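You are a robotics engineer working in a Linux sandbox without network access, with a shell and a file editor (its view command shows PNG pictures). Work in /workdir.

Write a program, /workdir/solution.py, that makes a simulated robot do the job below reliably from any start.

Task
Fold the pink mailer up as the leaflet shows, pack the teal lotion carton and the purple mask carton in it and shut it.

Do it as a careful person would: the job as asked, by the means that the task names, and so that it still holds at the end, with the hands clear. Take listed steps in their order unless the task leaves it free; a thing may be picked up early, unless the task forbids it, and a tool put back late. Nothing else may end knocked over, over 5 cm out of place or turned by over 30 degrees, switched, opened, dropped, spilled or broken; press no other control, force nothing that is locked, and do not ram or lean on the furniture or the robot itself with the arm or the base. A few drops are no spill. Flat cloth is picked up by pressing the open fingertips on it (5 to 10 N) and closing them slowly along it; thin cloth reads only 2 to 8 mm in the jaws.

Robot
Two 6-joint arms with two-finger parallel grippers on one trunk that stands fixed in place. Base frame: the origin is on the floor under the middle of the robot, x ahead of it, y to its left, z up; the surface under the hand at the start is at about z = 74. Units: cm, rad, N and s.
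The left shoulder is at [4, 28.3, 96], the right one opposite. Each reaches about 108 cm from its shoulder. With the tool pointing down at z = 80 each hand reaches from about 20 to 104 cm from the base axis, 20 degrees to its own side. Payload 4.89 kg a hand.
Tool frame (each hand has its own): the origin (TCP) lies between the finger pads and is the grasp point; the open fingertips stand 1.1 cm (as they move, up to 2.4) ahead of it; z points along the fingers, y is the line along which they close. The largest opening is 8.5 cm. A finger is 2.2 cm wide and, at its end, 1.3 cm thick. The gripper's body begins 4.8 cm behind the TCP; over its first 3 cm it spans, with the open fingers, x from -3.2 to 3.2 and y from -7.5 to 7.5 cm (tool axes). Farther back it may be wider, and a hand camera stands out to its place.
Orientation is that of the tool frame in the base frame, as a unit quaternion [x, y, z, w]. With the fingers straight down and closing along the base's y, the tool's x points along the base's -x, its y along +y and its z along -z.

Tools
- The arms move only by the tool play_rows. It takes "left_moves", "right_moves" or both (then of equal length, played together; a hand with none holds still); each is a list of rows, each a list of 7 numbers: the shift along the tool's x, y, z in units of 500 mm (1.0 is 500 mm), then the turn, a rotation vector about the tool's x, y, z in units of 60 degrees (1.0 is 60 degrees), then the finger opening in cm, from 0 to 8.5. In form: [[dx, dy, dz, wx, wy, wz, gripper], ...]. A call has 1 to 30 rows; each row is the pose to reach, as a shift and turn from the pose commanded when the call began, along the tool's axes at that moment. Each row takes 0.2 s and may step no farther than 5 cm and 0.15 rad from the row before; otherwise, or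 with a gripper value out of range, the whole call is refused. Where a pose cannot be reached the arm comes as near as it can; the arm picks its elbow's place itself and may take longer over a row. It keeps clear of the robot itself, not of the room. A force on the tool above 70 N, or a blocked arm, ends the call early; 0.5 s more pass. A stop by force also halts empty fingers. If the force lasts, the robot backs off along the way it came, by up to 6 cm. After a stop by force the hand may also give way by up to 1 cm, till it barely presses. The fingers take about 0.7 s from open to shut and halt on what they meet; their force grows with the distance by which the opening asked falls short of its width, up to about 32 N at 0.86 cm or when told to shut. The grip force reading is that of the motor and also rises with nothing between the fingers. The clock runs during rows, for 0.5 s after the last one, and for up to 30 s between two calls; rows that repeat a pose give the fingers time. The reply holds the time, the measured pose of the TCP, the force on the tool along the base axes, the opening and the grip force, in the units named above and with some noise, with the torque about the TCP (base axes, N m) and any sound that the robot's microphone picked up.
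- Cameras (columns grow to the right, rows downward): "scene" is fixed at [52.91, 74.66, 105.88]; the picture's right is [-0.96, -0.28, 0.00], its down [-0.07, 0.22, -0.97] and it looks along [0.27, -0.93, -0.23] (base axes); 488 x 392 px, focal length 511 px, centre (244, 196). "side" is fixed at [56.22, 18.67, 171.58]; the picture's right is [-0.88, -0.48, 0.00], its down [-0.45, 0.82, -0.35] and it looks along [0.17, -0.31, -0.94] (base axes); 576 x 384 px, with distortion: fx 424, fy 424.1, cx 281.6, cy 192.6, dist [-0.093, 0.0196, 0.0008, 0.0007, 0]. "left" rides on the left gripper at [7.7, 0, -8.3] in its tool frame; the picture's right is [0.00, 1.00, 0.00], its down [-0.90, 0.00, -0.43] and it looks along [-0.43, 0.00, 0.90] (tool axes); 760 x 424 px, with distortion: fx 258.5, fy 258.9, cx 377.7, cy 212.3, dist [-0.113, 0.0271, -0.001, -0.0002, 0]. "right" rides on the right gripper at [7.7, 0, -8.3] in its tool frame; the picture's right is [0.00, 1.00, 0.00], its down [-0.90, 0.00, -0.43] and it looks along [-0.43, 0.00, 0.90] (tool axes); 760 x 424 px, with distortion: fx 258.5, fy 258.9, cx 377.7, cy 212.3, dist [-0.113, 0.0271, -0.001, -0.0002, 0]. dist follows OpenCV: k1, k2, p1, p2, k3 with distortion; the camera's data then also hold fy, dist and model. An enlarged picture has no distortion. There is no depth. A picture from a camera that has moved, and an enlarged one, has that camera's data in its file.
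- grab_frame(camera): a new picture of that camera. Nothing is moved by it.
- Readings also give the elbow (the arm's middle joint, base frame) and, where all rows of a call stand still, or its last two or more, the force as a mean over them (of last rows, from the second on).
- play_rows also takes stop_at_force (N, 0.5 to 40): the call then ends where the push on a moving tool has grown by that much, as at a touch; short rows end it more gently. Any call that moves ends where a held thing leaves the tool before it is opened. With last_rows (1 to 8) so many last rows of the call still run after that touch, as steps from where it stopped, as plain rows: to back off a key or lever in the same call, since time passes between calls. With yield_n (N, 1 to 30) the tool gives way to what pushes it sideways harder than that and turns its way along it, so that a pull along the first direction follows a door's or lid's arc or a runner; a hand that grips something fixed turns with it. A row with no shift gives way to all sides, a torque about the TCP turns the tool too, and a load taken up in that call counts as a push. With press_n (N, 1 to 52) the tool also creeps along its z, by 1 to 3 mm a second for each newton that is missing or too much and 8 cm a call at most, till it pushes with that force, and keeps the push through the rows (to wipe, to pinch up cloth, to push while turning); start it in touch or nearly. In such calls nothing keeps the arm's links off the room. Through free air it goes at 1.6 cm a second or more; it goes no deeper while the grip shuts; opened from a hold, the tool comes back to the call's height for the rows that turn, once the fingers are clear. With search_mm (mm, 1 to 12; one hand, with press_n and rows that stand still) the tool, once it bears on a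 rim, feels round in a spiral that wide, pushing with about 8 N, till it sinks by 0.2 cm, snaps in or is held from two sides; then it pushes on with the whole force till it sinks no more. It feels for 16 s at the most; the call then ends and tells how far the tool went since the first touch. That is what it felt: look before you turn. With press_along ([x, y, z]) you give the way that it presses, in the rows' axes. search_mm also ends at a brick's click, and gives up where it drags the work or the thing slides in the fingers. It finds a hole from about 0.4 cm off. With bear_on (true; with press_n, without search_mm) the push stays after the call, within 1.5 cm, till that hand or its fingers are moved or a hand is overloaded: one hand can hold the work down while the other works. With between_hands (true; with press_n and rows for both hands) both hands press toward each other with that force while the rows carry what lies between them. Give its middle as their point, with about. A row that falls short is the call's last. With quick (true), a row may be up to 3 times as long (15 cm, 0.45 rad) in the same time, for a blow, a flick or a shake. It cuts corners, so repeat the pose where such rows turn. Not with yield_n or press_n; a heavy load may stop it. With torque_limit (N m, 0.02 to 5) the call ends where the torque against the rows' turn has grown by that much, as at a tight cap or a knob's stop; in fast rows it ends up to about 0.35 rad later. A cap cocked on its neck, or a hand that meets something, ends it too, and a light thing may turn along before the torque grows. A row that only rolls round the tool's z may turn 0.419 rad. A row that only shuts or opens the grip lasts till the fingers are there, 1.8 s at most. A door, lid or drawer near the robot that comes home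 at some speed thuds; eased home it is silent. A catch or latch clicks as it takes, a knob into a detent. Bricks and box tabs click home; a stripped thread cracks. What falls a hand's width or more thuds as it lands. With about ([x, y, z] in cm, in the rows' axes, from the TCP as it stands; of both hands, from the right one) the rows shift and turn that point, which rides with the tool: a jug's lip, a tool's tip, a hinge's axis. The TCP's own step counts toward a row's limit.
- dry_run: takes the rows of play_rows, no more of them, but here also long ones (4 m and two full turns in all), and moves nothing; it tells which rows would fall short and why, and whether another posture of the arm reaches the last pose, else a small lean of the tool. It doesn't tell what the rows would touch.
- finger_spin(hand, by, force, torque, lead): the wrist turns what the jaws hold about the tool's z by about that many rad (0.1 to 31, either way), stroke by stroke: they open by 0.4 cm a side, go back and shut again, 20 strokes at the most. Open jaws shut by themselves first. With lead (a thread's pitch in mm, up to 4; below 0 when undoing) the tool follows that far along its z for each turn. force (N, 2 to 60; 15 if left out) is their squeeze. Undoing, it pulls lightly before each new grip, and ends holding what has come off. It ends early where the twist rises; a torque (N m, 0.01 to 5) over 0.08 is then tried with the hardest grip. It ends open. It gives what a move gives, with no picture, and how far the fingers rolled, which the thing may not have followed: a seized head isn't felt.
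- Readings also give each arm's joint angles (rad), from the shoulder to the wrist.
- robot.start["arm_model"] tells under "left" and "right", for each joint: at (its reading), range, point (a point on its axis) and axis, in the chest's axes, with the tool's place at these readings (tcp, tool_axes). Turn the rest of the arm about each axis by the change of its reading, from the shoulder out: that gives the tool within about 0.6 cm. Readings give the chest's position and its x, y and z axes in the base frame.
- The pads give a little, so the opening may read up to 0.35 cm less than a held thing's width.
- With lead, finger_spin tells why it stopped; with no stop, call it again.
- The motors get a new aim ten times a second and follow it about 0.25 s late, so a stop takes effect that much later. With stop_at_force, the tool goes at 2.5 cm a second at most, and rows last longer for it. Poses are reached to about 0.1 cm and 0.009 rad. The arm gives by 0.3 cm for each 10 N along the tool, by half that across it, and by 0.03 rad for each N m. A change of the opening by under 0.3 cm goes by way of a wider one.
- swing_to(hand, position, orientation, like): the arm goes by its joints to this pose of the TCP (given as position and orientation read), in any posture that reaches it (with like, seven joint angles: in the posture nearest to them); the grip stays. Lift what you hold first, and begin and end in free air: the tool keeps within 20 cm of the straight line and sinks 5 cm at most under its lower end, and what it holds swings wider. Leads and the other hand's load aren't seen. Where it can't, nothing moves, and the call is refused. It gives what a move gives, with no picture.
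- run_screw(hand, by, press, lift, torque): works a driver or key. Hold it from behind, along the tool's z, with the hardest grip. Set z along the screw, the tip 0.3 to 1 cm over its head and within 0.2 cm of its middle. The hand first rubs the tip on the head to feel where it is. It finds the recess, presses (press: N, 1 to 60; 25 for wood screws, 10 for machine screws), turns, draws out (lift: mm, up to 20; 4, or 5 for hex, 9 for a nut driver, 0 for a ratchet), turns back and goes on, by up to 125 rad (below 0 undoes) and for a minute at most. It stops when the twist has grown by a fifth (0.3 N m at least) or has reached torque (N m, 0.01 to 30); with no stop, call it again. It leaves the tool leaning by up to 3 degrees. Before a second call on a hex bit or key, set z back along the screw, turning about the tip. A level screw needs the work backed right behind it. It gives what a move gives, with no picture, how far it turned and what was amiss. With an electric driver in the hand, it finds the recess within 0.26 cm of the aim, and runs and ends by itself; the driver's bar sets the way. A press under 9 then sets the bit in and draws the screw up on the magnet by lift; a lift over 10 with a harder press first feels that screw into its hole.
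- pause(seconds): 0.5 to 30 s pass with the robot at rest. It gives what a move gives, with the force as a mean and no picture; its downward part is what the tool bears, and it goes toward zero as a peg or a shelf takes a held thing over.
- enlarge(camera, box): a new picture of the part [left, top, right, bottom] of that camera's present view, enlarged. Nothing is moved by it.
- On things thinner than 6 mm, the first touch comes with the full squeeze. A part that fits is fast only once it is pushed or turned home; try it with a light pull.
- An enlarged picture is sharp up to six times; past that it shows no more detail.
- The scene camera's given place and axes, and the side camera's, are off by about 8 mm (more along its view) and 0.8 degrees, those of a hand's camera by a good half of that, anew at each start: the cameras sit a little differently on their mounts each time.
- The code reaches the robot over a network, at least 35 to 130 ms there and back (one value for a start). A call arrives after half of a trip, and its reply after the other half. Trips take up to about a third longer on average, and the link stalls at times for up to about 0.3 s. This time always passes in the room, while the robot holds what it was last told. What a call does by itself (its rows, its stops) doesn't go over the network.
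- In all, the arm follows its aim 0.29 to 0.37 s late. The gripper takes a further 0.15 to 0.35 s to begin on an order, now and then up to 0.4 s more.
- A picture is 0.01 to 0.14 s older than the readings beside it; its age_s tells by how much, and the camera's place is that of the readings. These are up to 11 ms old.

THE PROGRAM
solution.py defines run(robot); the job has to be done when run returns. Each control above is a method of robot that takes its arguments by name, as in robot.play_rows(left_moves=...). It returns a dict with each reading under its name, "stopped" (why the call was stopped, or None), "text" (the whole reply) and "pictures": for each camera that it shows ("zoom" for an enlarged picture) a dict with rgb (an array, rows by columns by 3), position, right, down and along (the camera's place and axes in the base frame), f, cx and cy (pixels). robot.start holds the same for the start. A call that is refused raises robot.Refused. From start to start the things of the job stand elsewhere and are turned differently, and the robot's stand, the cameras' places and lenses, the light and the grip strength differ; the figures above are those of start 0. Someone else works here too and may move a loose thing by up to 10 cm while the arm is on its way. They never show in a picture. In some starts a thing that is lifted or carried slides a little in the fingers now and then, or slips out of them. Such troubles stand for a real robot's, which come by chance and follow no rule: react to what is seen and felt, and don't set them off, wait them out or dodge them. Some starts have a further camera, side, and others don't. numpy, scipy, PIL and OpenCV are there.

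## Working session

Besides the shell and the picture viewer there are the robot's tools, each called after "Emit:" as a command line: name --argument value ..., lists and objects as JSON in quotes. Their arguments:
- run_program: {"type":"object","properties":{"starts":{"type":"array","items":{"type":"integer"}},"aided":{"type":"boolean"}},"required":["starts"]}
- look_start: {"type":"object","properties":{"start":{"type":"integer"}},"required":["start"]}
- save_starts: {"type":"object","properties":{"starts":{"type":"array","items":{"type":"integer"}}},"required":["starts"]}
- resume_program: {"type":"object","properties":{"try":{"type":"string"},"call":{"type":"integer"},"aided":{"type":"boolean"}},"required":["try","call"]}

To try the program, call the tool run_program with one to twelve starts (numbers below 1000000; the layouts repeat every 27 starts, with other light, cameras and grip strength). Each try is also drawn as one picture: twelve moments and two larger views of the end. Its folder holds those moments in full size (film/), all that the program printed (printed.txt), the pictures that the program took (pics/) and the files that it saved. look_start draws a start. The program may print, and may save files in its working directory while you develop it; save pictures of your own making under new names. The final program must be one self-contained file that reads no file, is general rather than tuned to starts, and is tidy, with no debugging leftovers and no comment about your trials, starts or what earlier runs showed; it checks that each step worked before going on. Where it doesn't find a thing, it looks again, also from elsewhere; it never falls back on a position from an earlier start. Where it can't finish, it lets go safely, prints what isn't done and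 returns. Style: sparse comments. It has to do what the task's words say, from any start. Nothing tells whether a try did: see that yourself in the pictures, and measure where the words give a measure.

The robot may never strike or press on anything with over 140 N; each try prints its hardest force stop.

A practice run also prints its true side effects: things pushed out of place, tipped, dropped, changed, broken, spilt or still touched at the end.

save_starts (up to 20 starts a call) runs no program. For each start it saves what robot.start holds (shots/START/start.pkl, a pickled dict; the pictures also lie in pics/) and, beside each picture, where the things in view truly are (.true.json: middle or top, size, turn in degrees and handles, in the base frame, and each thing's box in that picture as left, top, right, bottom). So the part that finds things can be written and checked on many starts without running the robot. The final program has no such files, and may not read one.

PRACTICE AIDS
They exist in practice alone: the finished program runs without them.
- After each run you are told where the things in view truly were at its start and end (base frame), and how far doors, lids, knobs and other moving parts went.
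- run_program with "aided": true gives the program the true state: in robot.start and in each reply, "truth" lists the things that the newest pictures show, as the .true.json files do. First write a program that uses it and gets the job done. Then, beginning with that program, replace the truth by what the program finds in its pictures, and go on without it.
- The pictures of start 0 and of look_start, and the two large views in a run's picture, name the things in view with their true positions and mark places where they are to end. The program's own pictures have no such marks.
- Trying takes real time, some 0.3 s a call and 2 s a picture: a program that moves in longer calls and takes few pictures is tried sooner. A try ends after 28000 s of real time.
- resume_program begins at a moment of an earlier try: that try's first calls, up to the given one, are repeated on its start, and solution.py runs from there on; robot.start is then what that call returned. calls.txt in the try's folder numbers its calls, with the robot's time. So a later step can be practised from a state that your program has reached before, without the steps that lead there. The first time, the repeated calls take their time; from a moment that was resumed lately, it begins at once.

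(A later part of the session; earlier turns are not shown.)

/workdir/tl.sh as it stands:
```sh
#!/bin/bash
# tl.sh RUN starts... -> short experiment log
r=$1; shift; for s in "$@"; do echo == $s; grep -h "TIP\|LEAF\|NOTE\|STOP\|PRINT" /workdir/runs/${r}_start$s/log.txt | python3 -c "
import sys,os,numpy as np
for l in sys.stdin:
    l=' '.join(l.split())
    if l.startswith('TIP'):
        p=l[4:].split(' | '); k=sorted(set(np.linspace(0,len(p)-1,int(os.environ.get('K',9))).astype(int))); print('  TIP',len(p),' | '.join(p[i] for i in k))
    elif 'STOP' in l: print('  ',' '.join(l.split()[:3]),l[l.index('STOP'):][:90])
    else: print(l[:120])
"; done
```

View /workdir/m.png

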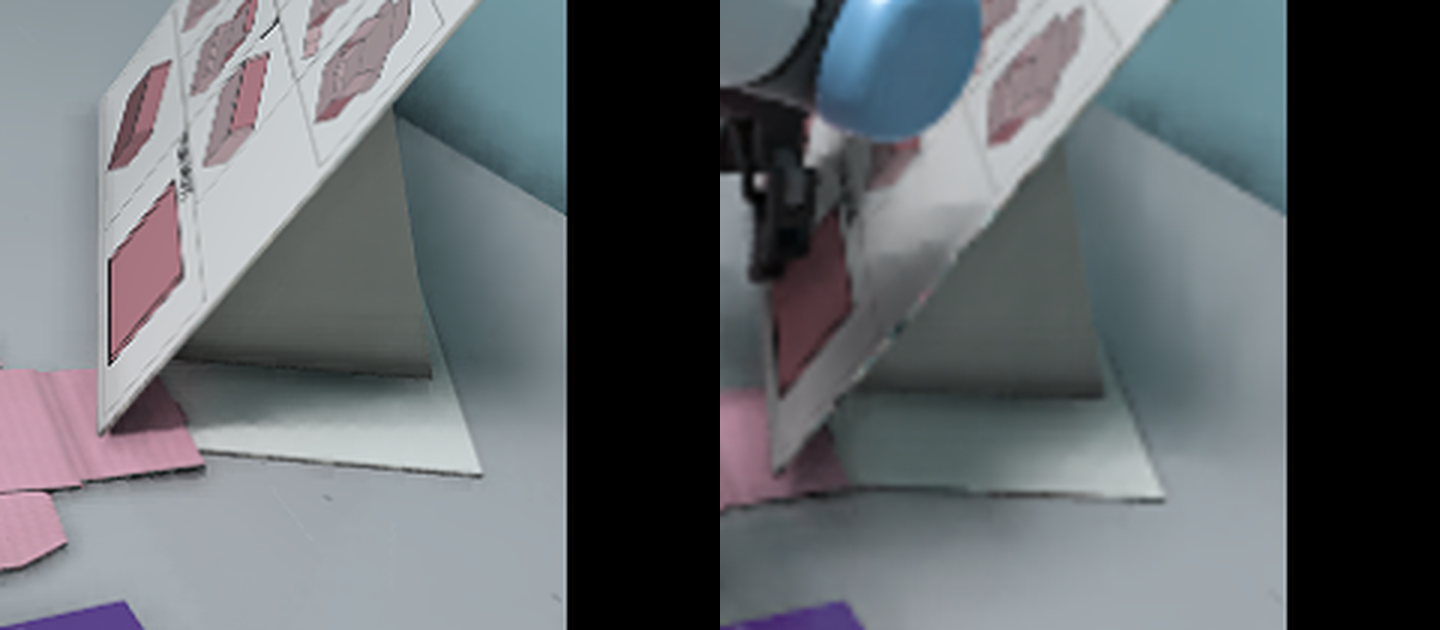

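```bash
cd /workdir; diff dev/job_v58.py dev/job.py | head -220
```

```text
8,10c8,10
< HANDLES = {'front': 6, 'flap': 5, 'left inner': 3, 'right inner': 3}
< STOP_REACH = 89
< TMAX = 800
---
> HANDLES = {'front': 4.5, 'flap': 3, 'left inner': .5, 'right inner': .5}
> STOP_REACH = 87
> TMAX = 330
55c55
<         self.top, self.cartons = 74., {}
---
>         self.top, self.cartons, self.strength = 74., {}, 50
123c123
<     def see_mailer(self, views, options=({},), radius=14):
---
>     def see_mailer(self, views, options=({},), radius=14, good=.55):
135c135
<             if quality > .55:
---
>             if quality > good:
366,367c366,370
<     def handle(self, wall, slant):
<         """Point of the crease from which a pull is square to it, as far as the board allows with this slant."""
---
>     def skew(self, wall):
>         return wrap(self.crease(wall).yaw - self.leaflet['yaw'])
> 
>     def handle(self, wall):
>         """Point of the crease from which a pull also turns the blank square to the stand."""
369,372c372
<         x, y, _ = crease.local(self.catch_point())
<         skew = wrap(self.leaflet['yaw'] - crease.yaw)
<         x += y * np.tan(np.radians(np.clip(skew - np.clip(skew, -slant, slant), -45, 45)))
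<         return Place(crease.at(np.clip(x, -HANDLES[wall], HANDLES[wall]), 0, 0), crease.yaw)
---
>         return Place(crease.at(np.sign(self.skew(wall)) * HANDLES[wall], 0, 0), crease.yaw)
380,382c380,382
<         for _ in range(6):
<             handle = self.handle(wall, 10 if wall == 'front' else 25)
<             draw = handle.at(0, -3.4, 0)[0] + abs(handle.dir(1.1, 0, 0)[0]) + .5 - self.edge
---
>         for extra in range(2, 8):
>             handle, blank = self.handle(wall), place_of(self.mailer)
>             draw = handle.at(0, -2.4, 0)[0] + abs(handle.dir(1.1, 0, 0)[0]) + .5 - self.edge
385,387c385,386
<                 return handle
<             blank = place_of(self.mailer)
<             self.slide(Place(blank.origin - vec(1.05 * draw + 1.8, 0, 0), blank.yaw), exact=False)
---
>                 return
>             self.slide(Place(blank.origin - vec(1.05 * draw + extra, 0, 0), blank.yaw), exact=False)
392c391
<                 return None
---
>                 return
395c394
<     def take_wall(self, wall, frame):
---
>     def take_wall(self, wall, side):
397,400c396,408
<         arms, hand = self.arms, HAND[frame.side]
<         before = on_wall(frame, 3, .2, 50, OPEN)
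<         arms.go(hand, shifted(before, 10 * UP), before)
<         arms.go(hand, on_wall(frame, .4, .2, 50, OPEN), on_wall(frame, .6, 1.5, 50, 7.5), on_wall(frame, 1.4, 2, 50), step=.7, settle=2)
---
>         arms, hand = self.arms, HAND[side]
>         frame, then, origin = self.handle(wall).on(side), arms.last['time'], self.crease(wall).origin
>         arms.go(hand, shifted(on_wall(frame, 3, .2, 50, OPEN), 9 * UP), settle=1)
>         self.see_mailer(self.look())
>         moved = self.crease(wall).origin - origin
>         if np.linalg.norm(moved) > 5:
>             raise Trouble('the mailer has moved')
>         moved *= 1 + 4.5 / (arms.last['time'] - then + 1)
>         frame = Place(frame.origin + moved, self.crease(wall).yaw, side)
>         _log('  NOTE lead', moved.round(1))
>         out = max(.4, (frame.origin[0] + abs(frame.dir(1.1, 0, 0)[0]) + .4 - self.edge) / frame.dir(0, 1, 0)[0] - 3)
>         arms.go(hand, on_wall(frame, 3, .2, 50, OPEN))
>         arms.go(hand, on_wall(frame, out, .2, 50, OPEN), on_wall(frame, .6, 1.5, 50, 7.5), on_wall(frame, 1.4, 2, 50), step=.7, settle=2)
402,403c410
<         shift = vec(STOP_REACH - self.catch_point()[0], 0, 0)
<         seat = Place(np.maximum(frame.origin + shift, [self.edge + 2.5, -99, 0]), frame.yaw, frame.side)
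---
>         seat = Place(np.maximum(frame.origin, [self.edge + 2.5, -99, 0]), frame.yaw, side)
406,407c413
<         arms.go(hand, on_wall(seat, 0, 3.4, 90, .9), settle=2)
<         arms.go(hand, on_wall(seat, 0, -.15, 90, .9), step=.5, settle=2)
---
>         arms.go(hand, on_wall(seat, 0, 3.4, 90, .9), on_wall(seat, 0, 3.4, 90, .9), on_wall(seat, 0, -.15, 90, .9), step=.5, settle=2)
409,411c415,421
<         arms.go(hand, on_wall(seat, 0, .4, 100), shifted(on_wall(frame, 0, .4, 100), shift), step=1, turn=.1)
<         self.mailer.update({wall: 100, 'x': self.mailer['x'] + shift[0]})
<         self.leaflet['x'] += shift[0]
---
>         arms.go(hand, on_wall(seat, 0, .3, 100), turn=.1)
>         self.mailer[wall] = 100
>         self.move_along(seat.origin - self.handle(wall).origin)
> 
>     def move_along(self, shift):
>         for state in (self.mailer, self.leaflet):
>             state.update(x=state['x'] + shift[0], y=state['y'] + shift[1])
415c425
<         across = frame.local(arms.aim[hand][0] + arms.aim[hand][1][:, 2] * tip_length(SHUT))[0]
---
>         across = frame.local(arms.fingertips(hand))[0]
428,430c438,447
<     def set_stop(self, side):
<         """Both open fingertips stand against the board, astride the catch."""
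<         arms, board, hand = self.arms, place_of(self.leaflet), HAND[side]
---
>     def set_stop(self, wall, side):
>         """Both open fingertips stand against the board, so far beside the catch that the pull has a lever."""
>         arms, hand, skew = self.arms, HAND[side], self.skew(wall)
>         x, y, _ = place_of(self.leaflet).local(arms.fingertips(HAND[-side]))
>         slant = np.clip(np.sign(skew) * 20 - skew, -18, 18)
>         along = np.clip(x - y * np.tan(np.radians(slant)) + 3.5 * np.sign(skew), -15.5, 15.5)
>         shift = vec(STOP_REACH - place_of(self.leaflet).at(along, 0, 0)[0], 0, 0)
>         arms.shift(HAND[-side], shift, step=1.5)
>         self.move_along(shift)
>         board = place_of(self.leaflet)
432,433c449
<         R = rotv(normal * np.radians(-22 * side)) @ board.tool(-90, 6)
<         stop = self.on_board(self.leaflet, np.clip(self.catch()[0], -15.5, 15.5), R, OPEN, 3)
---
>         stop = self.on_board(self.leaflet, along, rotv(normal * np.radians(-22 * side)) @ board.tool(-90, 6), OPEN, 3)
435a452,454
>         way = unit((arms.fingertips(HAND[-side]) - board.at(along - 3.5 * np.sign(skew), 0, 0)) * [1, 1, 0])
>         _log('  NOTE stop', round(along, 1), 'lever', round(np.cross(way, self.catch_point() - arms.fingertips(HAND[-side]))[2], 1))
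>         return way
437,438c456,457
<     def strain(self, hand, way, depth):
<         """Pull steadily. The card creeps out, often very slowly, and a slanting pull also creeps along the wall."""
---
>     def strain(self, hand, way):
>         """Pull as hard as the jaws hold, for as long as the card gives."""
440c459
<         start, until, wait, gone = arms.aim[hand], arms.last['time'] + 200, 1, 0
---
>         start, until, newtons, gone = arms.aim[hand], arms.last['time'] + 60, 20, 0
443,444c462,463
<         for newtons in [25, 40] + [50] * 60:
<             stopped = arms.move({hand: [arms.aim[hand]]}, settle=7, press_n=newtons, press_along=along, bear_on=True)
---
>         while arms.last['time'] < until:
>             stopped = arms.move({hand: [arms.aim[hand]]}, settle=7 if newtons < self.strength else 24, press_n=newtons, press_along=along, bear_on=True)
447,452c466,469
<             out.append(f"t{arms.last['time'] - t0:.0f} {gone:.2f} A{-arms.force(hand) @ way:.0f},{arms.force(hand) @ start[1][:, 0]:.0f} g{arms.opening(hand):.2f} M{arms.last[hand + '_moment'][2]:.1f} B{arms.force(oth) @ way:.0f},{arms.force(oth)[2]:.0f}")
<             if stopped or not .1 < arms.opening(hand) < 1 or gone > depth + 5 or gone > 3.5 and arms.force(hand) @ way > -12:
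<                 break
<             if abs(arms.last[hand + '_moment'][2]) > .55 or abs(arms.force(hand) @ start[1][:, 0]) > 12:
<                 until = min(until, arms.last['time'] + 50)
<             if arms.last['time'] > until:
---
>             out.append(f"t{arms.last['time'] - t0:.0f} {gone:.2f} A{-arms.force(hand) @ way:.0f},{arms.force(hand) @ start[1][:, 0]:.0f} g{arms.opening(hand):.2f} M{arms.last[hand + '_moment'][2]:.1f} B{arms.force(oth)[2]:.0f}")
>             if arms.opening(hand) > .8:
>                 self.strength = max(min(newtons, self.strength) - 5, 30)
>             if stopped or not .1 < arms.opening(hand) < 1.2 or gone > 7 or abs(gone - before) < .06 or abs(arms.last[hand + '_moment'][2]) > .7:
454,455c471
<             wait = min(2 * wait, 24) if gone - before < .5 else max(wait / 2, 1)
<             arms.wait(wait)
---
>             newtons = min(newtons + (12 if newtons < 30 else 6), self.strength)
462c478
<         high = tip(board.at(12 - side * self.catch()[0], -11, 15), board.tool(-45, 25), OPEN)
---
>         high = tip(board.at(10 - side * self.catch()[0], -13, 18), board.tool(-45, 25), OPEN)
465,466c481,482
<         views = self.look()
<         if not (self.see_mailer(views) and self.see_leaflet(views)):
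---
>         views = self.look(other)
>         if not (self.see_mailer(views, good=.4) and self.see_leaflet(views)):
472,473c488,489
<         handle = self.draw_out(wall)
<         if not handle:
---
>         self.draw_out(wall)
>         if not self.catch():
475c491
<         side = 1 if handle.dir(0, 1, 0)[1] > 0 else -1
---
>         side = 1 if self.crease(wall).dir(0, 1, 0)[1] > 0 else -1
477,478c493,494
<         self.take_wall(wall, handle.on(side))
<         for attempt in range(16):
---
>         self.take_wall(wall, side)
>         for _ in range(30):
480,481c496,497
<             at = self.crease(wall).local(arms.aim[hand][0] + arms.aim[hand][1][:, 2] * tip_length(SHUT))
<             _log('  NOTE held', hand, 't', round(arms.last['time']), at.round(1), 'skew', round(wrap(self.leaflet['yaw'] - self.crease(wall).yaw)), self.catch() and self.crease(wall).local(self.catch_point()).round(1))
---
>             at = self.crease(wall).local(arms.fingertips(hand))
>             _log('  NOTE held', hand, 't', round(arms.last['time']), at.round(1), 'skew', round(self.skew(wall)), self.catch() and self.crease(wall).local(self.catch_point()).round(1))
484,487c500,503
<             if attempt:
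<                 self.regrip(self.handle(wall, 25).on(side))
<             self.set_stop(-side)
<             self.strain(hand, unit((arms.aim[hand][0] - self.catch_point()) * [1, 1, 0]), self.catch()[1])
---
>             handle = self.handle(wall).on(side)
>             if abs(handle.local(arms.fingertips(hand))[0]) > 2.2:
>                 self.regrip(handle)
>             self.strain(hand, self.set_stop(wall, -side))
554,557c570,573
<         arms.both(*([shifted(w[0], -.75 * UP)] for w in ways), step=.4, settle=1)
<         arms.both(*([shifted(p, -.75 * UP) for p in w[1:]] for w in ways), step=.8, settle=1)
<         self.mailer.update(state_of(way[-1]))
<         arms.both(*([shifted(w[-1], rise * UP) for rise in (0, .8, 2, 10)] for w in ways))
---
>         if not (arms.move({h: [shifted(w[0], -.75 * UP)] for h, w in zip(HANDS, ways)}, step=.4, settle=1)
>                 or arms.move({h: [shifted(p, -.75 * UP) for p in w[1:]] for h, w in zip(HANDS, ways)}, step=.8, settle=1)):
>             self.mailer.update(state_of(way[-1]))
>         arms.run({h: [shifted(arms.aim[h], rise * UP) for rise in (.75, 1.5, 2.8, 11)] for h in HANDS})
```

```bash
cd /workdir; K=5 ./tl.sh 058 17 13 18 | grep -v "as much as was asked\|left the tool\|NOTE draw" | cut -c1-230 | head -70; cat dev/x9.py | head -120
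```

```text
== 17
LEAF True [0.87] [95.20 -0.26] -102.6 [-12.7 7.8]
LEAF True [0.9] [85.38 0.63] -99.6 [-12.7 7.7]
LEAF True [0.89] [81.90 1.28] -98.0 [-12.6 7.7]
LEAF True [0.8] [87.50 2.02] -97.8 [-12.5 7.7]
NOTE held right t 76 [ 1.2 -0.1 0.5] skew -21 [ 5.3 23.5 -0.1]
  TIP 12 t2 0.57 A17,3 g0.30 M-0.1 B14,5 | t11 1.52 A46,9 g0.50 M-0.0 B42,10 | t48 2.11 A49,8 g0.69 M-0.0 B48,11 | t129 2.78 A49,8 g0.71 M0.0 B49,11 | t209 3.64 A50,6 g0.71 M-0.1 B49,11
LEAF True [0.8] [84.34 1.40] -97.2 [-12.7 6. ]
NOTE held right t 292 [ 0.9 -0. 0.6] skew -21 [ 5.4 25.4 -0.1]
  TIP 10 t2 0.78 A15,-0 g0.31 M-0.1 B12,4 | t10 1.90 A46,1 g0.31 M-0.2 B41,10 | t22 4.33 A46,2 g0.31 M-0.3 B41,12 | t34 4.62 A50,1 g0.31 M-0.4 B46,13 | t75 11.62 A0,0 g0.28 M0.0 B-0,0
LEAF True [0.78] [83.45 -0.94] -100.6 None
NOTE held right t 382 [ 5. -0. 0.4] skew -23 None
LEAF True [0.87] [83.45 -0.99] -100.5 [-12.8 -0.3]
== 13
LEAF True [0.86] [97.28 9.89] -90.0 [14.9 5.1]
LEAF True [0.91] [85.87 5.82] -101.0 [14.9 5.3]
LEAF True [0.91] [82.24 5.50] -101.9 [14.9 5.3]
LEAF True [0.91] [81.31 5.39] -102.2 [14.9 5.4]
LEAF True [0.9] [91.92 4.56] -103.1 [15. 5.4]
NOTE held left t 94 [2. 0. 0.4] skew 34 [-7.9 23.9 -0.1]
  TIP 3 t2 0.74 A17,7 g0.32 M0.1 B14,4 | t6 1.50 A33,14 g0.59 M0.1 B29,7 | t10 2.34 A43,18 g1.34 M0.2 B39,9
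LEAF True [0.87] [89.06 6.32] -103.4 [15.1 5.4]
NOTE held left t 110 [2.2 0. 0.5] skew 33 [-7.8 24. -0.1]
  TIP 3 t2 0.85 A15,3 g0.31 M0.1 B12,5 | t6 1.77 A32,7 g0.59 M0.2 B28,8 | t10 2.83 A41,8 g1.73 M0.4 B38,9
LEAF True [0.85] [86.12 8.74] -104.2 [15. 5.5]
NOTE held left t 134 [-4.4 0. 0.4] skew 32 [-7.8 24. -0.1]
  TIP 3 t2 1.38 A13,2 g0.32 M0.1 B11,3 | t6 2.44 A32,7 g0.74 M0.3 B28,7 | t10 3.68 A41,8 g2.18 M0.4 B38,9
LEAF True [0.84] [82.73 12.01] -104.5 [15. 5.4]
NOTE held left t 157 [-4.8 0. 0.4] skew 32 [-7.9 24.1 -0.1]
  TIP 3 t2 1.02 A15,3 g0.29 M0.2 B12,3 | t6 2.06 A32,6 g0.59 M0.2 B28,8 | t10 3.40 A41,7 g2.24 M0.6 B38,9
LEAF True [0.82] [79.49 14.98] -105.2 [15.1 5.6]
NOTE held left t 180 [-5.2 0. 0.5] skew 31 [-7.7 24.1 -0.1]
  TIP 3 t2 0.89 A15,2 g0.29 M0.2 B13,3 | t6 1.96 A33,5 g0.61 M0.2 B29,7 | t10 3.13 A41,6 g2.01 M0.5 B37,9
LEAF True [0.83] [76.29 17.68] -106.4 [15. 5.9]
NOTE held left t 202 [-5.5 0.1 0.4] skew 29 [-7.6 24. -0.1]
  TIP 3 t2 1.08 A15,2 g0.28 M0.2 B12,4 | t6 2.12 A32,4 g0.62 M0.2 B28,8 | t10 3.36 A41,5 g2.06 M0.4 B38,8
== 18
LEAF True [0.89] [98.67 -3.22] -87.8 [16.3 2.4]
LEAF True [0.93] [89.41 -2.91] -86.4 [15.9 2.4]
LEAF True [0.88] [87.79 -2.66] -86.7 [16.5 2.6]
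LEAF True [0.83] [87.89 -2.92] -86.8 [16.9 3.1]
NOTE held left t 74 [-2. -0.1 0.4] skew 18 [-0.8 35.1 -0.1]
  TIP 13 t2 0.84 A17,0 g0.34 M0.1 B15,3 | t15 2.00 A49,-1 g0.40 M0.1 B46,9 | t52 2.36 A49,-1 g0.34 M0.2 B48,10 | t133 2.68 A49,-0 g0.34 M0.3 B47,11 | t213 2.86 A49,-1 g0.44 M0.3 B49,11
LEAF True [0.83] [86.10 -1.69] -85.5 [16.5 2.5]
NOTE held left t 296 [-2.2 -0.2 1. ] skew 18 [-1. 35.6 -0.1]
  TIP 13 t2 0.48 A17,1 g0.31 M0.1 B14,5 | t16 1.59 A49,0 g0.56 M0.1 B45,10 | t53 1.86 A50,0 g0.59 M0.2 B49,11 | t134 1.97 A50,1 g0.64 M0.2 B49,11 | t214 2.04 A50,0 g0.64 M0.2 B49,11
LEAF True [0.83] [84.23 -0.51] -82.7 [16.3 2.5]
NOTE held left t 524 [-1. -0.2 1.4] skew 20 [-1.2 35.6 -0.1]
  TIP 13 t2 0.74 A16,1 g0.33 M0.0 B14,4 | t15 1.83 A49,0 g0.51 M0.1 B45,11 | t52 2.02 A50,-0 g0.58 M0.2 B48,12 | t132 2.12 A50,0 g0.57 M0.2 B49,11 | t213 2.17 A50,0 g0.57 M0.2 B49,12
LEAF True [0.81] [82.52 0.93] -81.8 [16.5 2.6]
NOTE held left t 751 [-1.2 -0.2 1.1] skew 19 [-1.1 35.5 -0.1]
  TIP 13 t2 0.57 A17,1 g0.30 M0.1 B14,5 | t15 1.56 A49,0 g0.35 M0.1 B46,11 | t52 1.79 A50,0 g0.38 M0.1 B48,11 | t133 1.95 A50,1 g0.43 M0.2 B48,12 | t213 2.04 A50,0 g0.46 M0.3 B49,12

HANDLES = {'front': 7, 'flap': 5.5, 'left inner': 3.2, 'right inner': 3.2}
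def _look(self):
    self.locate()
    return self.see_leaflet(self.views) or self.see_leaflet(self.tour(SURVEY[:1]))
def _tr(self):
    T = _truth(self.arms.last); m = T.get('pink mailer')
    return (f"{m['centre'][0]},{m['yaw']:.0f} " if m else '') + ' '.join(f"{s}{T[k]['now']:.0f}" for k, s in _SH.items() if k in T and abs(T[k]['now']) > 4.5)
def handle(self):
    blank = place_of(self.mailer)
    catch = blank.local(place_of(self.leaflet).at(self.catch()[0], 0, 0))[:2]
    name = min(HANDLES, key=lambda n: unit(catch - PANELS[n][1]) @ PANELS[n][2] + .5 * blank.dir(*PANELS[n][2], 0)[0])
    _, point, (x, y), _ = PANELS[name]
    point = point + vec(y, -x) * np.clip((catch - point) @ vec(y, -x), -HANDLES[name], HANDLES[name])
    return name, Place(blank.at(*point, CARD / 2), blank.yaw + np.degrees(np.arctan2(x, -y)))
def _pull(self):
    arms = self.arms
    for _ in range(5):
        name, crease = handle(self)
        draw = crease.origin[0] - (self.edge - .5 - crease.dir(0, -3.4, 0)[0] - abs(crease.dir(1.1, 0, 0)[0]))
        _log('  NOTE draw', name, round(draw, 1), round(crease.yaw + 90))
        if draw < 0: break
        blank = place_of(self.mailer)
        try: self.slide(Place(blank.origin - vec(1.05 * draw + 1.8, 0, 0), blank.yaw), exact=False)
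        except Trouble as t: _log('  NOTE', t); self.retreat()
        self.leaflet['x'] -= .8 * draw
        _look(self)
        if not self.catch(): raise SystemExit('FREE by dragging')
    else: raise SystemExit('no overhang')
    board, (along, depth) = place_of(self.leaflet), self.catch()
    def hold(frame, out, z, tilt, grip=SHUT):
        return (*tip(frame.at(0, -out, z), frame.tool(-90, 90 - tilt, 90))[:2], grip)
    for side in sorted(HAND, key=lambda s: -s * board.at(along, 0, 0)[1]):
        frame = crease.on(side)
        before = hold(frame, 3, .2, 50, OPEN)
        if arms.reaches(HAND[side], shifted(before, 10 * UP), before, hold(frame, 0, 2.4, 90)): break
    hand, pusher = HAND[side], HAND[-side]
    _log('  NOTE pinch', name, crease.origin, round(crease.yaw), hand, 'catch', round(along, 1), round(depth, 1))
    arms.go(hand, shifted(before, 10 * UP), before)
    arms.go(hand, hold(frame, .4, .2, 50, OPEN), hold(frame, .6, 1.5, 50, 7.5), hold(frame, 1.4, 1.6, 50), step=.7, settle=2)
    self.pinch(hand)
    shift = vec(self.edge + 2.5 - crease.origin[0], 0, 0)
    frame, board = Place(crease.origin + shift, crease.yaw, side), Place(board.origin + shift, board.yaw)
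    self.leaflet['x'] += shift[0]
    arms.go(hand, hold(frame, 0, 2.4, 90), step=1, turn=.1)
    arms.go(hand, hold(frame, 0, 2.4, 90, .9), settle=2)
    arms.go(hand, hold(frame, 0, -.15, 90, .9), step=.4, settle=2)
    _log('  NOTE seat', arms.force(hand), arms.pose(hand)[0], _tr(self))
    self.pinch(hand)
    arms.go(hand, hold(frame, 0, .4, 100), turn=.1)
    a, b = board.local(frame.origin), board.local(frame.at(0, 1, 0))
    cross = a[0] - a[1] * (b[0] - a[0]) / (b[1] - a[1])
    spot = np.clip((cross + along) / 2, -18, 18)
    stop = self.on_board(self.leaflet, spot, board.on(-side).tool(-20, 42))
    way, ahead = unit((frame.origin - board.at(spot, 0, 0)) * [1, 1, 0]), board.dir(0, 1, 0)
    _log('  NOTE stop', round(cross, 1), round(spot, 1), stop[0], way)
    arms.go(pusher, shifted(stop, board.on(-side).dir(14, -6, 9)), shifted(stop, 2 * UP - 3 * ahead))
    arms.touch(pusher, shifted(stop, -2 * ahead), shifted(stop, 2.5 * ahead), newtons=6, step=.5)
    _log('  NOTE touched', round((arms.pose(pusher)[0] - stop[0]) @ ahead, 1))
    self.robot.grab_frame(camera='scene')
    wanted, start = min(1.6 * arms.last[hand + '_grasp_force'], 50), arms.aim[hand]
    _log('  NOTE wanted', wanted)
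    direction = [float(v) for v in way @ start[1]]
    t0, wait, out, last = arms.last['time'], 2, [], None
    while arms.last['time'] < t0 + 330:
        why = arms.move({hand: [arms.aim[hand]]}, settle=7, press_n=min(wanted, 20 + 12 * len(out)), press_along=direction, bear_on=True)
        pull = -arms.force(hand) @ way
        if not why and pull > 8: arms.wait(wait)
        gone = (arms.pose(hand)[0] - start[0]) @ way
        out.append(f"t{arms.last['time'] - t0:.0f} {gone:.2f} A{pull:.0f},{-arms.force(hand) @ way:.0f} g{arms.opening(hand):.2f} M{arms.last[hand + '_moment'][2]:.1f} B{arms.force(pusher) @ way:.0f},{arms.force(pusher)[2]:.0f} [{_tr(self)}]" + ('!' if why else ''))
        if last is not None: wait = min(2 * wait, 30) if gone - last < .5 else max(wait / 2, 2)
        last = gone
        arms.aim[hand] = (*arms.pose(hand), SHUT)
        if gone > depth + 7 or not .1 < arms.opening(hand) < 3 or sum('!' in o for o in out) > 5: break
    _log('  TIP', ' | '.join(out))
    self.robot.grab_frame(camera='scene')
    if gone < depth + 7: arms.move({hand: [shifted(arms.aim[hand], -2 * way)]}, step=1); gone -= 2
    advance = np.clip(gone - 1, 0, depth + 4)
    arms.move({hand: [hold(frame, 0, .4, 100)], pusher: [shifted(arms.aim[pusher], -advance * way)]}, step=1)
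    arms.move({pusher: [shifted(arms.aim[pusher], v) for v in (-2 * ahead, board.on(-side).dir(14, -6, 9))]}, step=2.5)
    self.leaflet['x'] += advance / 2
    arms.go(hand, hold(frame, 0, .5, 75), hold(frame, 0, .5, 75, 5), hold(frame, 0, 8, 90, 5), step=2, turn=.1)
    _log('  NOTE released', _tr(self))
    def iron(lean, grip): return against(frame.at(0, 4 - grip / 2 * cos(lean), -.6), UP, frame.tool(90, lean, 90), grip)
    arms.move({hand: [shifted(iron(35, 5.5), frame.dir(0, 3, 7)), shifted(iron(35, 5.5), frame.dir(0, 1, 1.5))]}, step=2.5)
    arms.move({hand: [iron(35, 5.5), iron(24, 6.2), iron(12, 6.9), iron(0, 7.5)]}, step=.6, turn=.07)
    arms.wait(5)
    _log('  NOTE ironed', arms.force(hand), _tr(self))
    arms.go(hand, shifted(arms.aim[hand], 2 * UP), shifted(arms.aim[hand], 12 * UP), step=2)
    self.mailer.update(x=self.mailer['x'] + shift[0])
    _look(self)
    _log('  NOTE after', _tr(self))
def _fb(self):
    if not self.catch(): raise SystemExit('FREE at once')
    try: _pull(self)
    except Trouble as t: raise SystemExit(str(t))
    raise SystemExit('caught' if self.catch() else 'FREE')
Job.free_blank = _fb
```

```bash
cd /workdir; K=12 ./tl.sh 057 4 14 0 13 | grep -v "as much as was asked\|left the tool\|NOTE draw" | cut -c1-900 | head -60
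```

```text
== 4
LEAF True [0.85] [92.63 -15.95] -88.8 [-6.5 3.2]
LEAF True [0.93] [89.29 -15.82] -85.6 [-6.2 4.6]
LEAF True [0.91] [87.53 -15.71] -84.3 [-6.1 4.9]
NOTE pinch left inner [54.8 -0.67 74.12] 254 left catch -6.1 4.9
NOTE seat [-0.75 -0.33 7.26] [55.7 -0.46 76.74] 70.5,-11 lt6 li79
NOTE stop -6.1 -6.1 [ 87.38 -11.18 78.46] [-0.96 0.27 0. ]
NOTE touched -1.3
NOTE wanted 38.080000000000005
  TIP 10 t5 0.80 A12,18 g0.30 M0.3 B17,5 [69.4,-14 rt5 lt9 li86] | t10 1.36 A27,30 g0.34 M0.2 B29,8 [68.9,-14 lt8 li86] | t15 2.66 A35,33 g0.48 M0.5 B33,13 [67.8,-13 lt5 li88] | t20 3.39 A35,36 g0.31 M0.7 B37,19 [67.2,-12 lt5 li89] | t25 3.58 A37,36 g0.38 M0.7 B38,20 [67.0,-12 lt5 li88] | t32 3.69 A37,37 g0.41 M0.8 B39,20 [67.0,-11 lt6 li88] | t42 3.80 A37,37 g0.42 M0.7 B39,21 [66.9,-10 lt6 li88] | t61 3.97 A37,37 g0.44 M0.7 B38,21 [66.8,-9 lt6 li88] | t94 4.60 A37,37 g0.41 M0.5 B38,21 [66.3,-6 lt6 li87] | t112 7.48 A37,22 g0.00 M0.0 B22,13 [67.7,-2 li50]
NOTE released 72.0,0 li49
NOTE ironed [-0.11 -0.34 3.73] 71.3,0 li48
LEAF True [0.89] [92.52 -15.57] -66.3 [-8.3 5.2]
NOTE after 71.6,2 li48
== 14
LEAF True [0.8] [99.32 12.44] -98.5 [1.6 3.7]
LEAF True [0.95] [97.53 12.26] -98.3 [1.5 4.5]
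LEAF True [0.96] [95.23 12.19] -97.4 [1.6 5. ]
NOTE pinch right inner [65.03 24.93 74.12] 245 left catch 1.6 5.0
NOTE seat [-0.96 -0.09 8.82] [65.67 25.17 76.71] 78.8,157 rt5 ri79
NOTE stop 1.6 1.6 [94.84 9.22 78.46] [-0.9 0.43 0. ]
NOTE touched -1.7
NOTE wanted 50
  TIP 9 t5 0.89 A12,18 g0.32 M0.3 B16,5 [77.5,155 rt8 lt10 ri88 li-5] | t10 1.60 A26,30 g0.32 M0.4 B28,7 [76.9,156 rt7 lt7 ri88] | t15 2.46 A38,41 g0.30 M0.6 B40,9 [76.3,156 rt7 ri87] | t20 5.48 A37,42 g0.35 M0.7 B42,18 [73.8,158 ri89] | t26 6.68 A44,46 g0.32 M0.8 B47,22 [72.8,159 rt5 ri88] | t31 7.10 A48,48 g0.29 M0.7 B49,23 [72.5,159 rt5 ri88] | t38 7.19 A49,49 g0.43 M0.6 B50,24 [72.4,160 rt5 ri88] | t49 7.03 A50,51 g0.35 M0.6 B52,25 [72.6,162 rt5 ri87] | t68 10.02 A51,9 g0.01 M0.0 B9,4 [76.5,163 ri48]
NOTE released 81.1,162 ri48
NOTE ironed [0.36 0.1 5.74] 80.9,162 ri47
LEAF True [0.99] [99.00 9.97] -111.0 [2.1 3.6]
NOTE after 81.1,161 ri47
== 0
LEAF True [0.89] [100.24 -0.57] -88.5 [-3. 3.5]
LEAF True [0.92] [84.97 0.78] -85.2 [-2.9 3.8]
LEAF True [0.86] [83.24 0.77] -84.9 [-3. 3.9]
NOTE pinch front [ 58.84 -11.03 74.12] 302 right catch -3.0 3.9
NOTE seat [0.04 0.24 8.3 ] [ 60.75 -10.98 76.7 ] 63.0,-60 F87
NOTE stop -3.0 -3.0 [84.12 5.24 78.46] [-0.85 -0.52 0. ]
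NOTE touched -0.3
NOTE wanted 44.0
  TIP 4 t3 1.12 A7,7 g0.86 M-0.7 B6,5 [63.4,-74 F97] | t8 5.23 A9,8 g1.08 M-1.0 B8,7 [60.8,-81 F98] | t10 8.91 A7,7 g0.91 M-0.9 B6,6 [57.3,-75 F98] | t15 13.82 A14,14 g0.91 M-0.7 B13,10 [53.2,-76 F98]
NOTE released 63.2,-59 F58
NOTE ironed [-1.91 0.14 9.9 ] 62.1,-60
LEAF True [0.99] [86.24 11.82] -93.8 [9.6 2.6]
NOTE after 62.1,-61 F17
== 13
LEAF True [0.86] [97.28 9.89] -90.0 [16.1 5.1]
LEAF True [0.9] [84.94 5.60] -101.8 [16.1 5.4]
LEAF True [0.89] [73.59 5.01] -105.5 [16.2 5.3]
NOTE pinch front [53.68 8.46 74.12] 219 left catch 16.2 5.3
NOTE seat [ 1.71 -1.81 7.83] [55.75 8.46 76.71] 53.4,-140 F80
NOTE stop 16.2 16.2 [ 70.21 -11.95 78.46] [-0.63 0.77 0. ]
NOTE touched -0.4
NOTE wanted 31.200000000000003
  TIP 14 t5 0.90 A12,18 g0.34 M0.1 B15,6 [52.7,-140 F96] | t10 1.70 A25,30 g0.51 M0.2 B25,8 [52.3,-139 F92] | t14 1.82 A30,30 g0.57 M0.2 B26,8 [52.3,-139 F91] | t21 1.91 A30,30 g0.58 M0.2 B27,9 [52.3,-139 F91] | t32 2.11 A30,30 g0.62 M0.2 B27,10 [52.2,-139 F90] | t51 2.33 A30,30 g0.39 M0.3 B28,11 [52.0,-138 F93] | t116 3.28 A31,30 g0.39 M0.4 B29,13 [51.4,-136 F94] | t149 3.88 A30,30 g0.39 M0.5 B29,13 [51.0,-135 F94 lfe5] | t167 4.47 A30,29 g0.35 M0.4 B27,14 [50.7,-134 F94 lfe6] | t177 4.89 A30,29 g0.36 M0.4 B26,13 [50.5,-133 F95 lfe7] | t195 7.47 A30,7 g0.39 M0.2 B6,3 [48.5,-135 F99 lfe7] | t200 14.83 A1,1 g0.31 M-0.0 B-0,0 [42.6,-142 F99]
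NOTE released 52.0,-141 F58
NOTE ironed [-0.68 1.91 14.91] 51.7,-141
LEAF True [0.88] [73.73 3.38] -104.4 [16. 4.5]
NOTE after 51.6,-141
```

```bash
cd /workdir; K=8 ./tl.sh 051 0 14 | cut -c1-700 | head -40; K=6 ./tl.sh 059 0 4 | grep -v "as much as was asked\|left the tool\|NOTE draw" | cut -c1-400 | head -50
```

```text
== 0
LEAF True [0.89] [100.23 -0.57] -88.6 [-3.3 3.5]
LEAF True [1.06] [100.19 -0.57] -89.0 [-3.4 3.8]
NOTE draw 9.2
LEAF True [1.01] [92.35 -0.36] -89.5 [-3.2 3.8]
NOTE draw 1.7
LEAF True [0.97] [91.29 -0.23] -89.8 [-3.1 3.8]
NOTE draw 0.7
NOTE pinch [56. -0.5 74.12] -22 84
LEAF True [0.94] [91.24 -0.54] -88.7 [-3.1 4. ]
LEAF True [0.96] [94.18 -0.82] -91.9 [-1.3 2.5]
LEAF True [0.88] [96.54 8.36] -55.1 [-8.1 1.8]
LEAF True [0.87] [102.49 15.84] -59.3 None
== 14
LEAF True [0.8] [99.36 12.45] -98.5 [1.5 3.7]
LEAF True [0.99] [99.60 12.47] -98.9 [1.3 4.4]
NOTE draw 3.7
LEAF True [0.96] [97.05 12.14] -98.7 [1.4 4.8]
NOTE draw 1.7
LEAF True [0.95] [96.23 11.91] -97.7 [1.7 5. ]
NOTE draw 0.2
NOTE pinch [60.5 22. 74.12] -22 84
LEAF True [0.83] [96.62 11.35] -89.7 [1.6 5.2]
LEAF True [0.76] [99.53 12.94] -71.9 [1.5 2. ]
== 0
LEAF True [0.88] [100.24 -0.56] -88.5 [-4.2 3.5]
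LEAF True [0.9] [84.20 0.83] -86.1 [-4.4 3.8]
LEAF True [0.95] [80.84 0.92] -84.3 [-4.3 3.8]
NOTE lead [-0. 0.2 0. ]
LEAF True [0.9] [84.46 1.58] -83.3 [-4.4 4. ]
NOTE held right t 82 [ 5. -0.1 0.3] skew 26 [ 2.3 28.9 -0.1]
NOTE stop 11.5 lever -12.4
  TIP 6 t2 1.91 A6,3 g0.39 M-0.6 B2 | t5 2.82 A23,8 g0.39 M-0.6 B5 | t7 3.32 A33,12 g0.39 M-0.6 B5 | t10 3.66 A41,14 g0.45 M-0.6 B5 | t16 4.18 A48,17 g0.62 M-0.7 B6 | t21 4.21 A50,18 g0.71 M-0.6 B6
LEAF False [0.42] [85.66 1.58] -83.3 None
== 4
LEAF True [0.84] [92.62 -15.94] -88.8 [-5.5 3.2]
LEAF True [0.92] [87.73 -15.84] -86.3 [-5.2 4.6]
LEAF True [0.93] [85.49 -15.64] -84.7 [-5.4 5. ]
NOTE lead [ 0.3 -1. 0. ]
LEAF True [0.8] [88.09 -16.29] -84.5 [-5.4 5.3]
NOTE held left t 74 [-1.2 0. 0.4] skew -21 [ 0.1 33.1 -0.1]
NOTE stop -15.5 lever 6.4
  TIP 5 t2 0.50 A13,2 g0.31 M0.0 B3 | t5 1.19 A25,4 g0.26 M0.4 B3 | t7 3.17 A23,3 g0.32 M0.5 B5 | t9 5.43 A25,3 g0.41 M0.7 B9 | t15 13.09 A29,-1 g0.31 M-0.1 B13
```

```bash
cd /workdir; grep -n "def roll_side" -A 22 dev/job.py | tail -16; grep -n "def " dev/job.py | sed -n 28,62p; cat t17.py | head -40; sed -n 1,60p dev/kin.py
```

```text
767-            return tip(frame.at(x, -.6, z) + frame.dir(cos(lean), 0, -sin(lean)) * (grip / 2 + .375), R, grip)
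768-
769-        def raising(angle):
770-            lean, grip = np.interp(angle, [20, 90], [45, 28]), np.interp(angle, [45, 90], [0, 5.5])
771-            return lead(8.82 + 10.2 * cos(angle) + .5 * sin(angle), 10.2 * sin(angle) - .3 * cos(angle) - .3, lean, grip)
772-
773-        def tucking(angle):
774-            lean, first = np.interp(angle, [0, 90, 135, 170], [28, 22, 12, 0]), min(angle, 90)
775-            gap = .12 + .375 * abs(cos(angle + lean))
776-            x = 8.82 - .68 * sin(first) - 4.1 * sin(angle) + gap * cos(angle)
777-            z = 6.22 + .68 * cos(first) + 4.1 * cos(angle) + gap * sin(angle)
778-            return lead(x, z + np.interp(angle, [150, 180], [-.3, .5]), lean, 5.5 if angle < 70 else min(5.5, (9.05 - x) / cos(lean) - .375))
779-
780-        level = (*arms.pose(holder), SHUT)
781-        pivot = frame.at(-8.9 if self.mailer.get(holder + ' outer') else -21.5, 0, 0)
782-        tilt = np.degrees(5.6 / np.linalg.norm(frame.at(21.6, 0, 0) - pivot))
279:            def clear():
286:            def move():
289:            def moved():
298:    def put_in(self, carton):
305:        def at(frame, x, y, z):
320:    def is_inside(self, carton, box):
330:    def pack(self, carton):
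331:        def packed():
342:    def catch(self, beyond=-.5):
352:    def catch_point(self):
355:    def crease(self, wall):
360:    def far_wall(self):
361:        def merit(crease):
366:    def skew(self, wall):
369:    def handle(self, wall):
374:    def see_both(self):
378:    def draw_out(self, wall):
394:    def take_wall(self, wall, side):
419:    def move_along(self, shift):
423:    def regrip(self, frame):
432:    def on_board(self, leaflet, along, R, grip=SHUT, height=2.):
438:    def set_stop(self, wall, side):
456:    def strain(self, hand, way):
474:    def watch(self, side):
485:    def pull_free(self):
512:    def put_leaflet_back(self):
520:    def free_blank(self):
532:    def plan_stroke(self, blank, goal):
557:    def slide(self, goal, exact=True):
575:    def bring_to_edge(self):
576:        def in_place():
584:        def stroke():
594:    def carry(self):
614:    def put_in_place(self, depth=3.5, angle=9):
615:        def in_place():
__name__='x'; exec(open('t16.py').read())
HANDLES={'front':7,'flap':5.5,'left inner':3.2,'right inner':3.2}
def fork(frame,beta,gamma):
    up,n,ex=frame.dir(0,cos(61),sin(61)),frame.dir(0,-sin(61),cos(61)),frame.dir(1,0,0)
    back=cos(beta)*(cos(gamma)*up+sin(gamma)*ex)+sin(beta)*n
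    x=cos(beta)*n-sin(beta)*(cos(gamma)*up+sin(gamma)*ex)
    return np.column_stack([x,np.cross(-back,x),-back])
for s in (0,4,6,13,14,17,18,22,23):
  for square in (1,0):
    T=things(s); m=T['pink mailer']; m=dict(x=m['centre'][0],y=m['centre'][1],z=74,yaw=m['yaw']); e,o=layout(s); lf=dict(L[s])
    blank,board=place_of(m),place_of(lf)
    x,y,_=board.local(MAILER.rim(m)).T; u=(np.abs(x)<21)&(y>-.3); along=(x[u].min()+x[u].max())/2
    catch=blank.local(board.at(along,0,0))[:2]
    name=min(HANDLES,key=lambda n:unit(catch-PANELS[n][1])@PANELS[n][2]+.5*blank.dir(*PANELS[n][2],0)[0])
    _,point,(x,y),_=PANELS[name]
    if square and name!='front': continue
    far=blank.local(board.at(along,-28,0))[:2] if square else catch
    point=point+vec(y,-x)*np.clip((far-point)@vec(y,-x),-HANDLES[name],HANDLES[name])
    c=Place(blank.at(*point,.12),blank.yaw+np.degrees(np.arctan2(x,-y)))
    d=c.origin[0]-e-2; m['x']-=d; lf['x']-=d
    c=Place(c.origin-[d,0,0],c.yaw); board=place_of(lf); catch=board.at(along,0,0); way=unit((catch-c.origin)*[1,1,0])
    print(s,name,'drag %.1f'%d,c.origin[:2],'along %.0f'%along,catch[:2],'crease %.0f board %.0f'%tuple(np.degrees(np.arcsin(way@q.dir(1,0,0))) for q in (c,board)),end=' ')
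    for side in (-1,1):
        f=c.on(side); out=[]
        a=solve(HAND[side],tip(f.at(0,0,.2),f.tool(-90,-8,90)))
        for beta,gamma in ((35,0),(35,20),(35,35),(48,25)):
            R=fork(board.on(-side),beta,gamma)
            b=solve(HAND[-side],tip(catch+[1,0,3],R,8.5)); out.append('%.0f%s'%(gap(a[2],b[2]),'!' if b[0]>.1 or b[1][2]<.2 else ''))
        print('|',HAND[side][0],*out,end=' ')
    print()
class Arm:
    def __init__(s,model,chest=(0,0,96)):
        k=[0,1,3,4,5,6]
        s.at=np.array(model['at'])[k]; s.lim=np.array(model['range'])[k]
        s.pt=np.array(model['point'])[k]+chest; s.ax=np.array([unit(a) for a in np.array(model['axis'])[k]])
        s.tcp=np.array(model['tcp'])+chest; u,_,v=np.linalg.svd(np.array(model['tool_axes']).T); s.R=u@v
    def fk(s,q):
        R=np.eye(3); t=np.zeros(3); P=[]; A=[]
        for i in range(6):
            P.append(R@s.pt[i]+t); A.append(R@s.ax[i])
            Ri=cv2.Rodrigues(s.ax[i]*(q[i]-s.at[i]))[0]
            t=R@(s.pt[i]-Ri@s.pt[i])+t; R=R@Ri
        return R@s.tcp+t,R@s.R,np.array(P),np.array(A)
    def ik(s,p,R,q,n=60):
        q=np.array(q,float)
        for _ in range(n):
            p0,R0,P,A=s.fk(q)
            e=np.r_[p-p0,30*cv2.Rodrigues(R@R0.T)[0].ravel()]
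            if np.linalg.norm(e)<.02: break
            J=np.vstack([np.cross(A,p0-P).T,30*A.T])
            d=np.linalg.solve(J.T@J+1.*np.eye(6),J.T@e)
            q=np.clip(q+d*min(1,.3/np.abs(d).max()),s.lim[:,0],s.lim[:,1])
        return q,np.linalg.norm(e)
```

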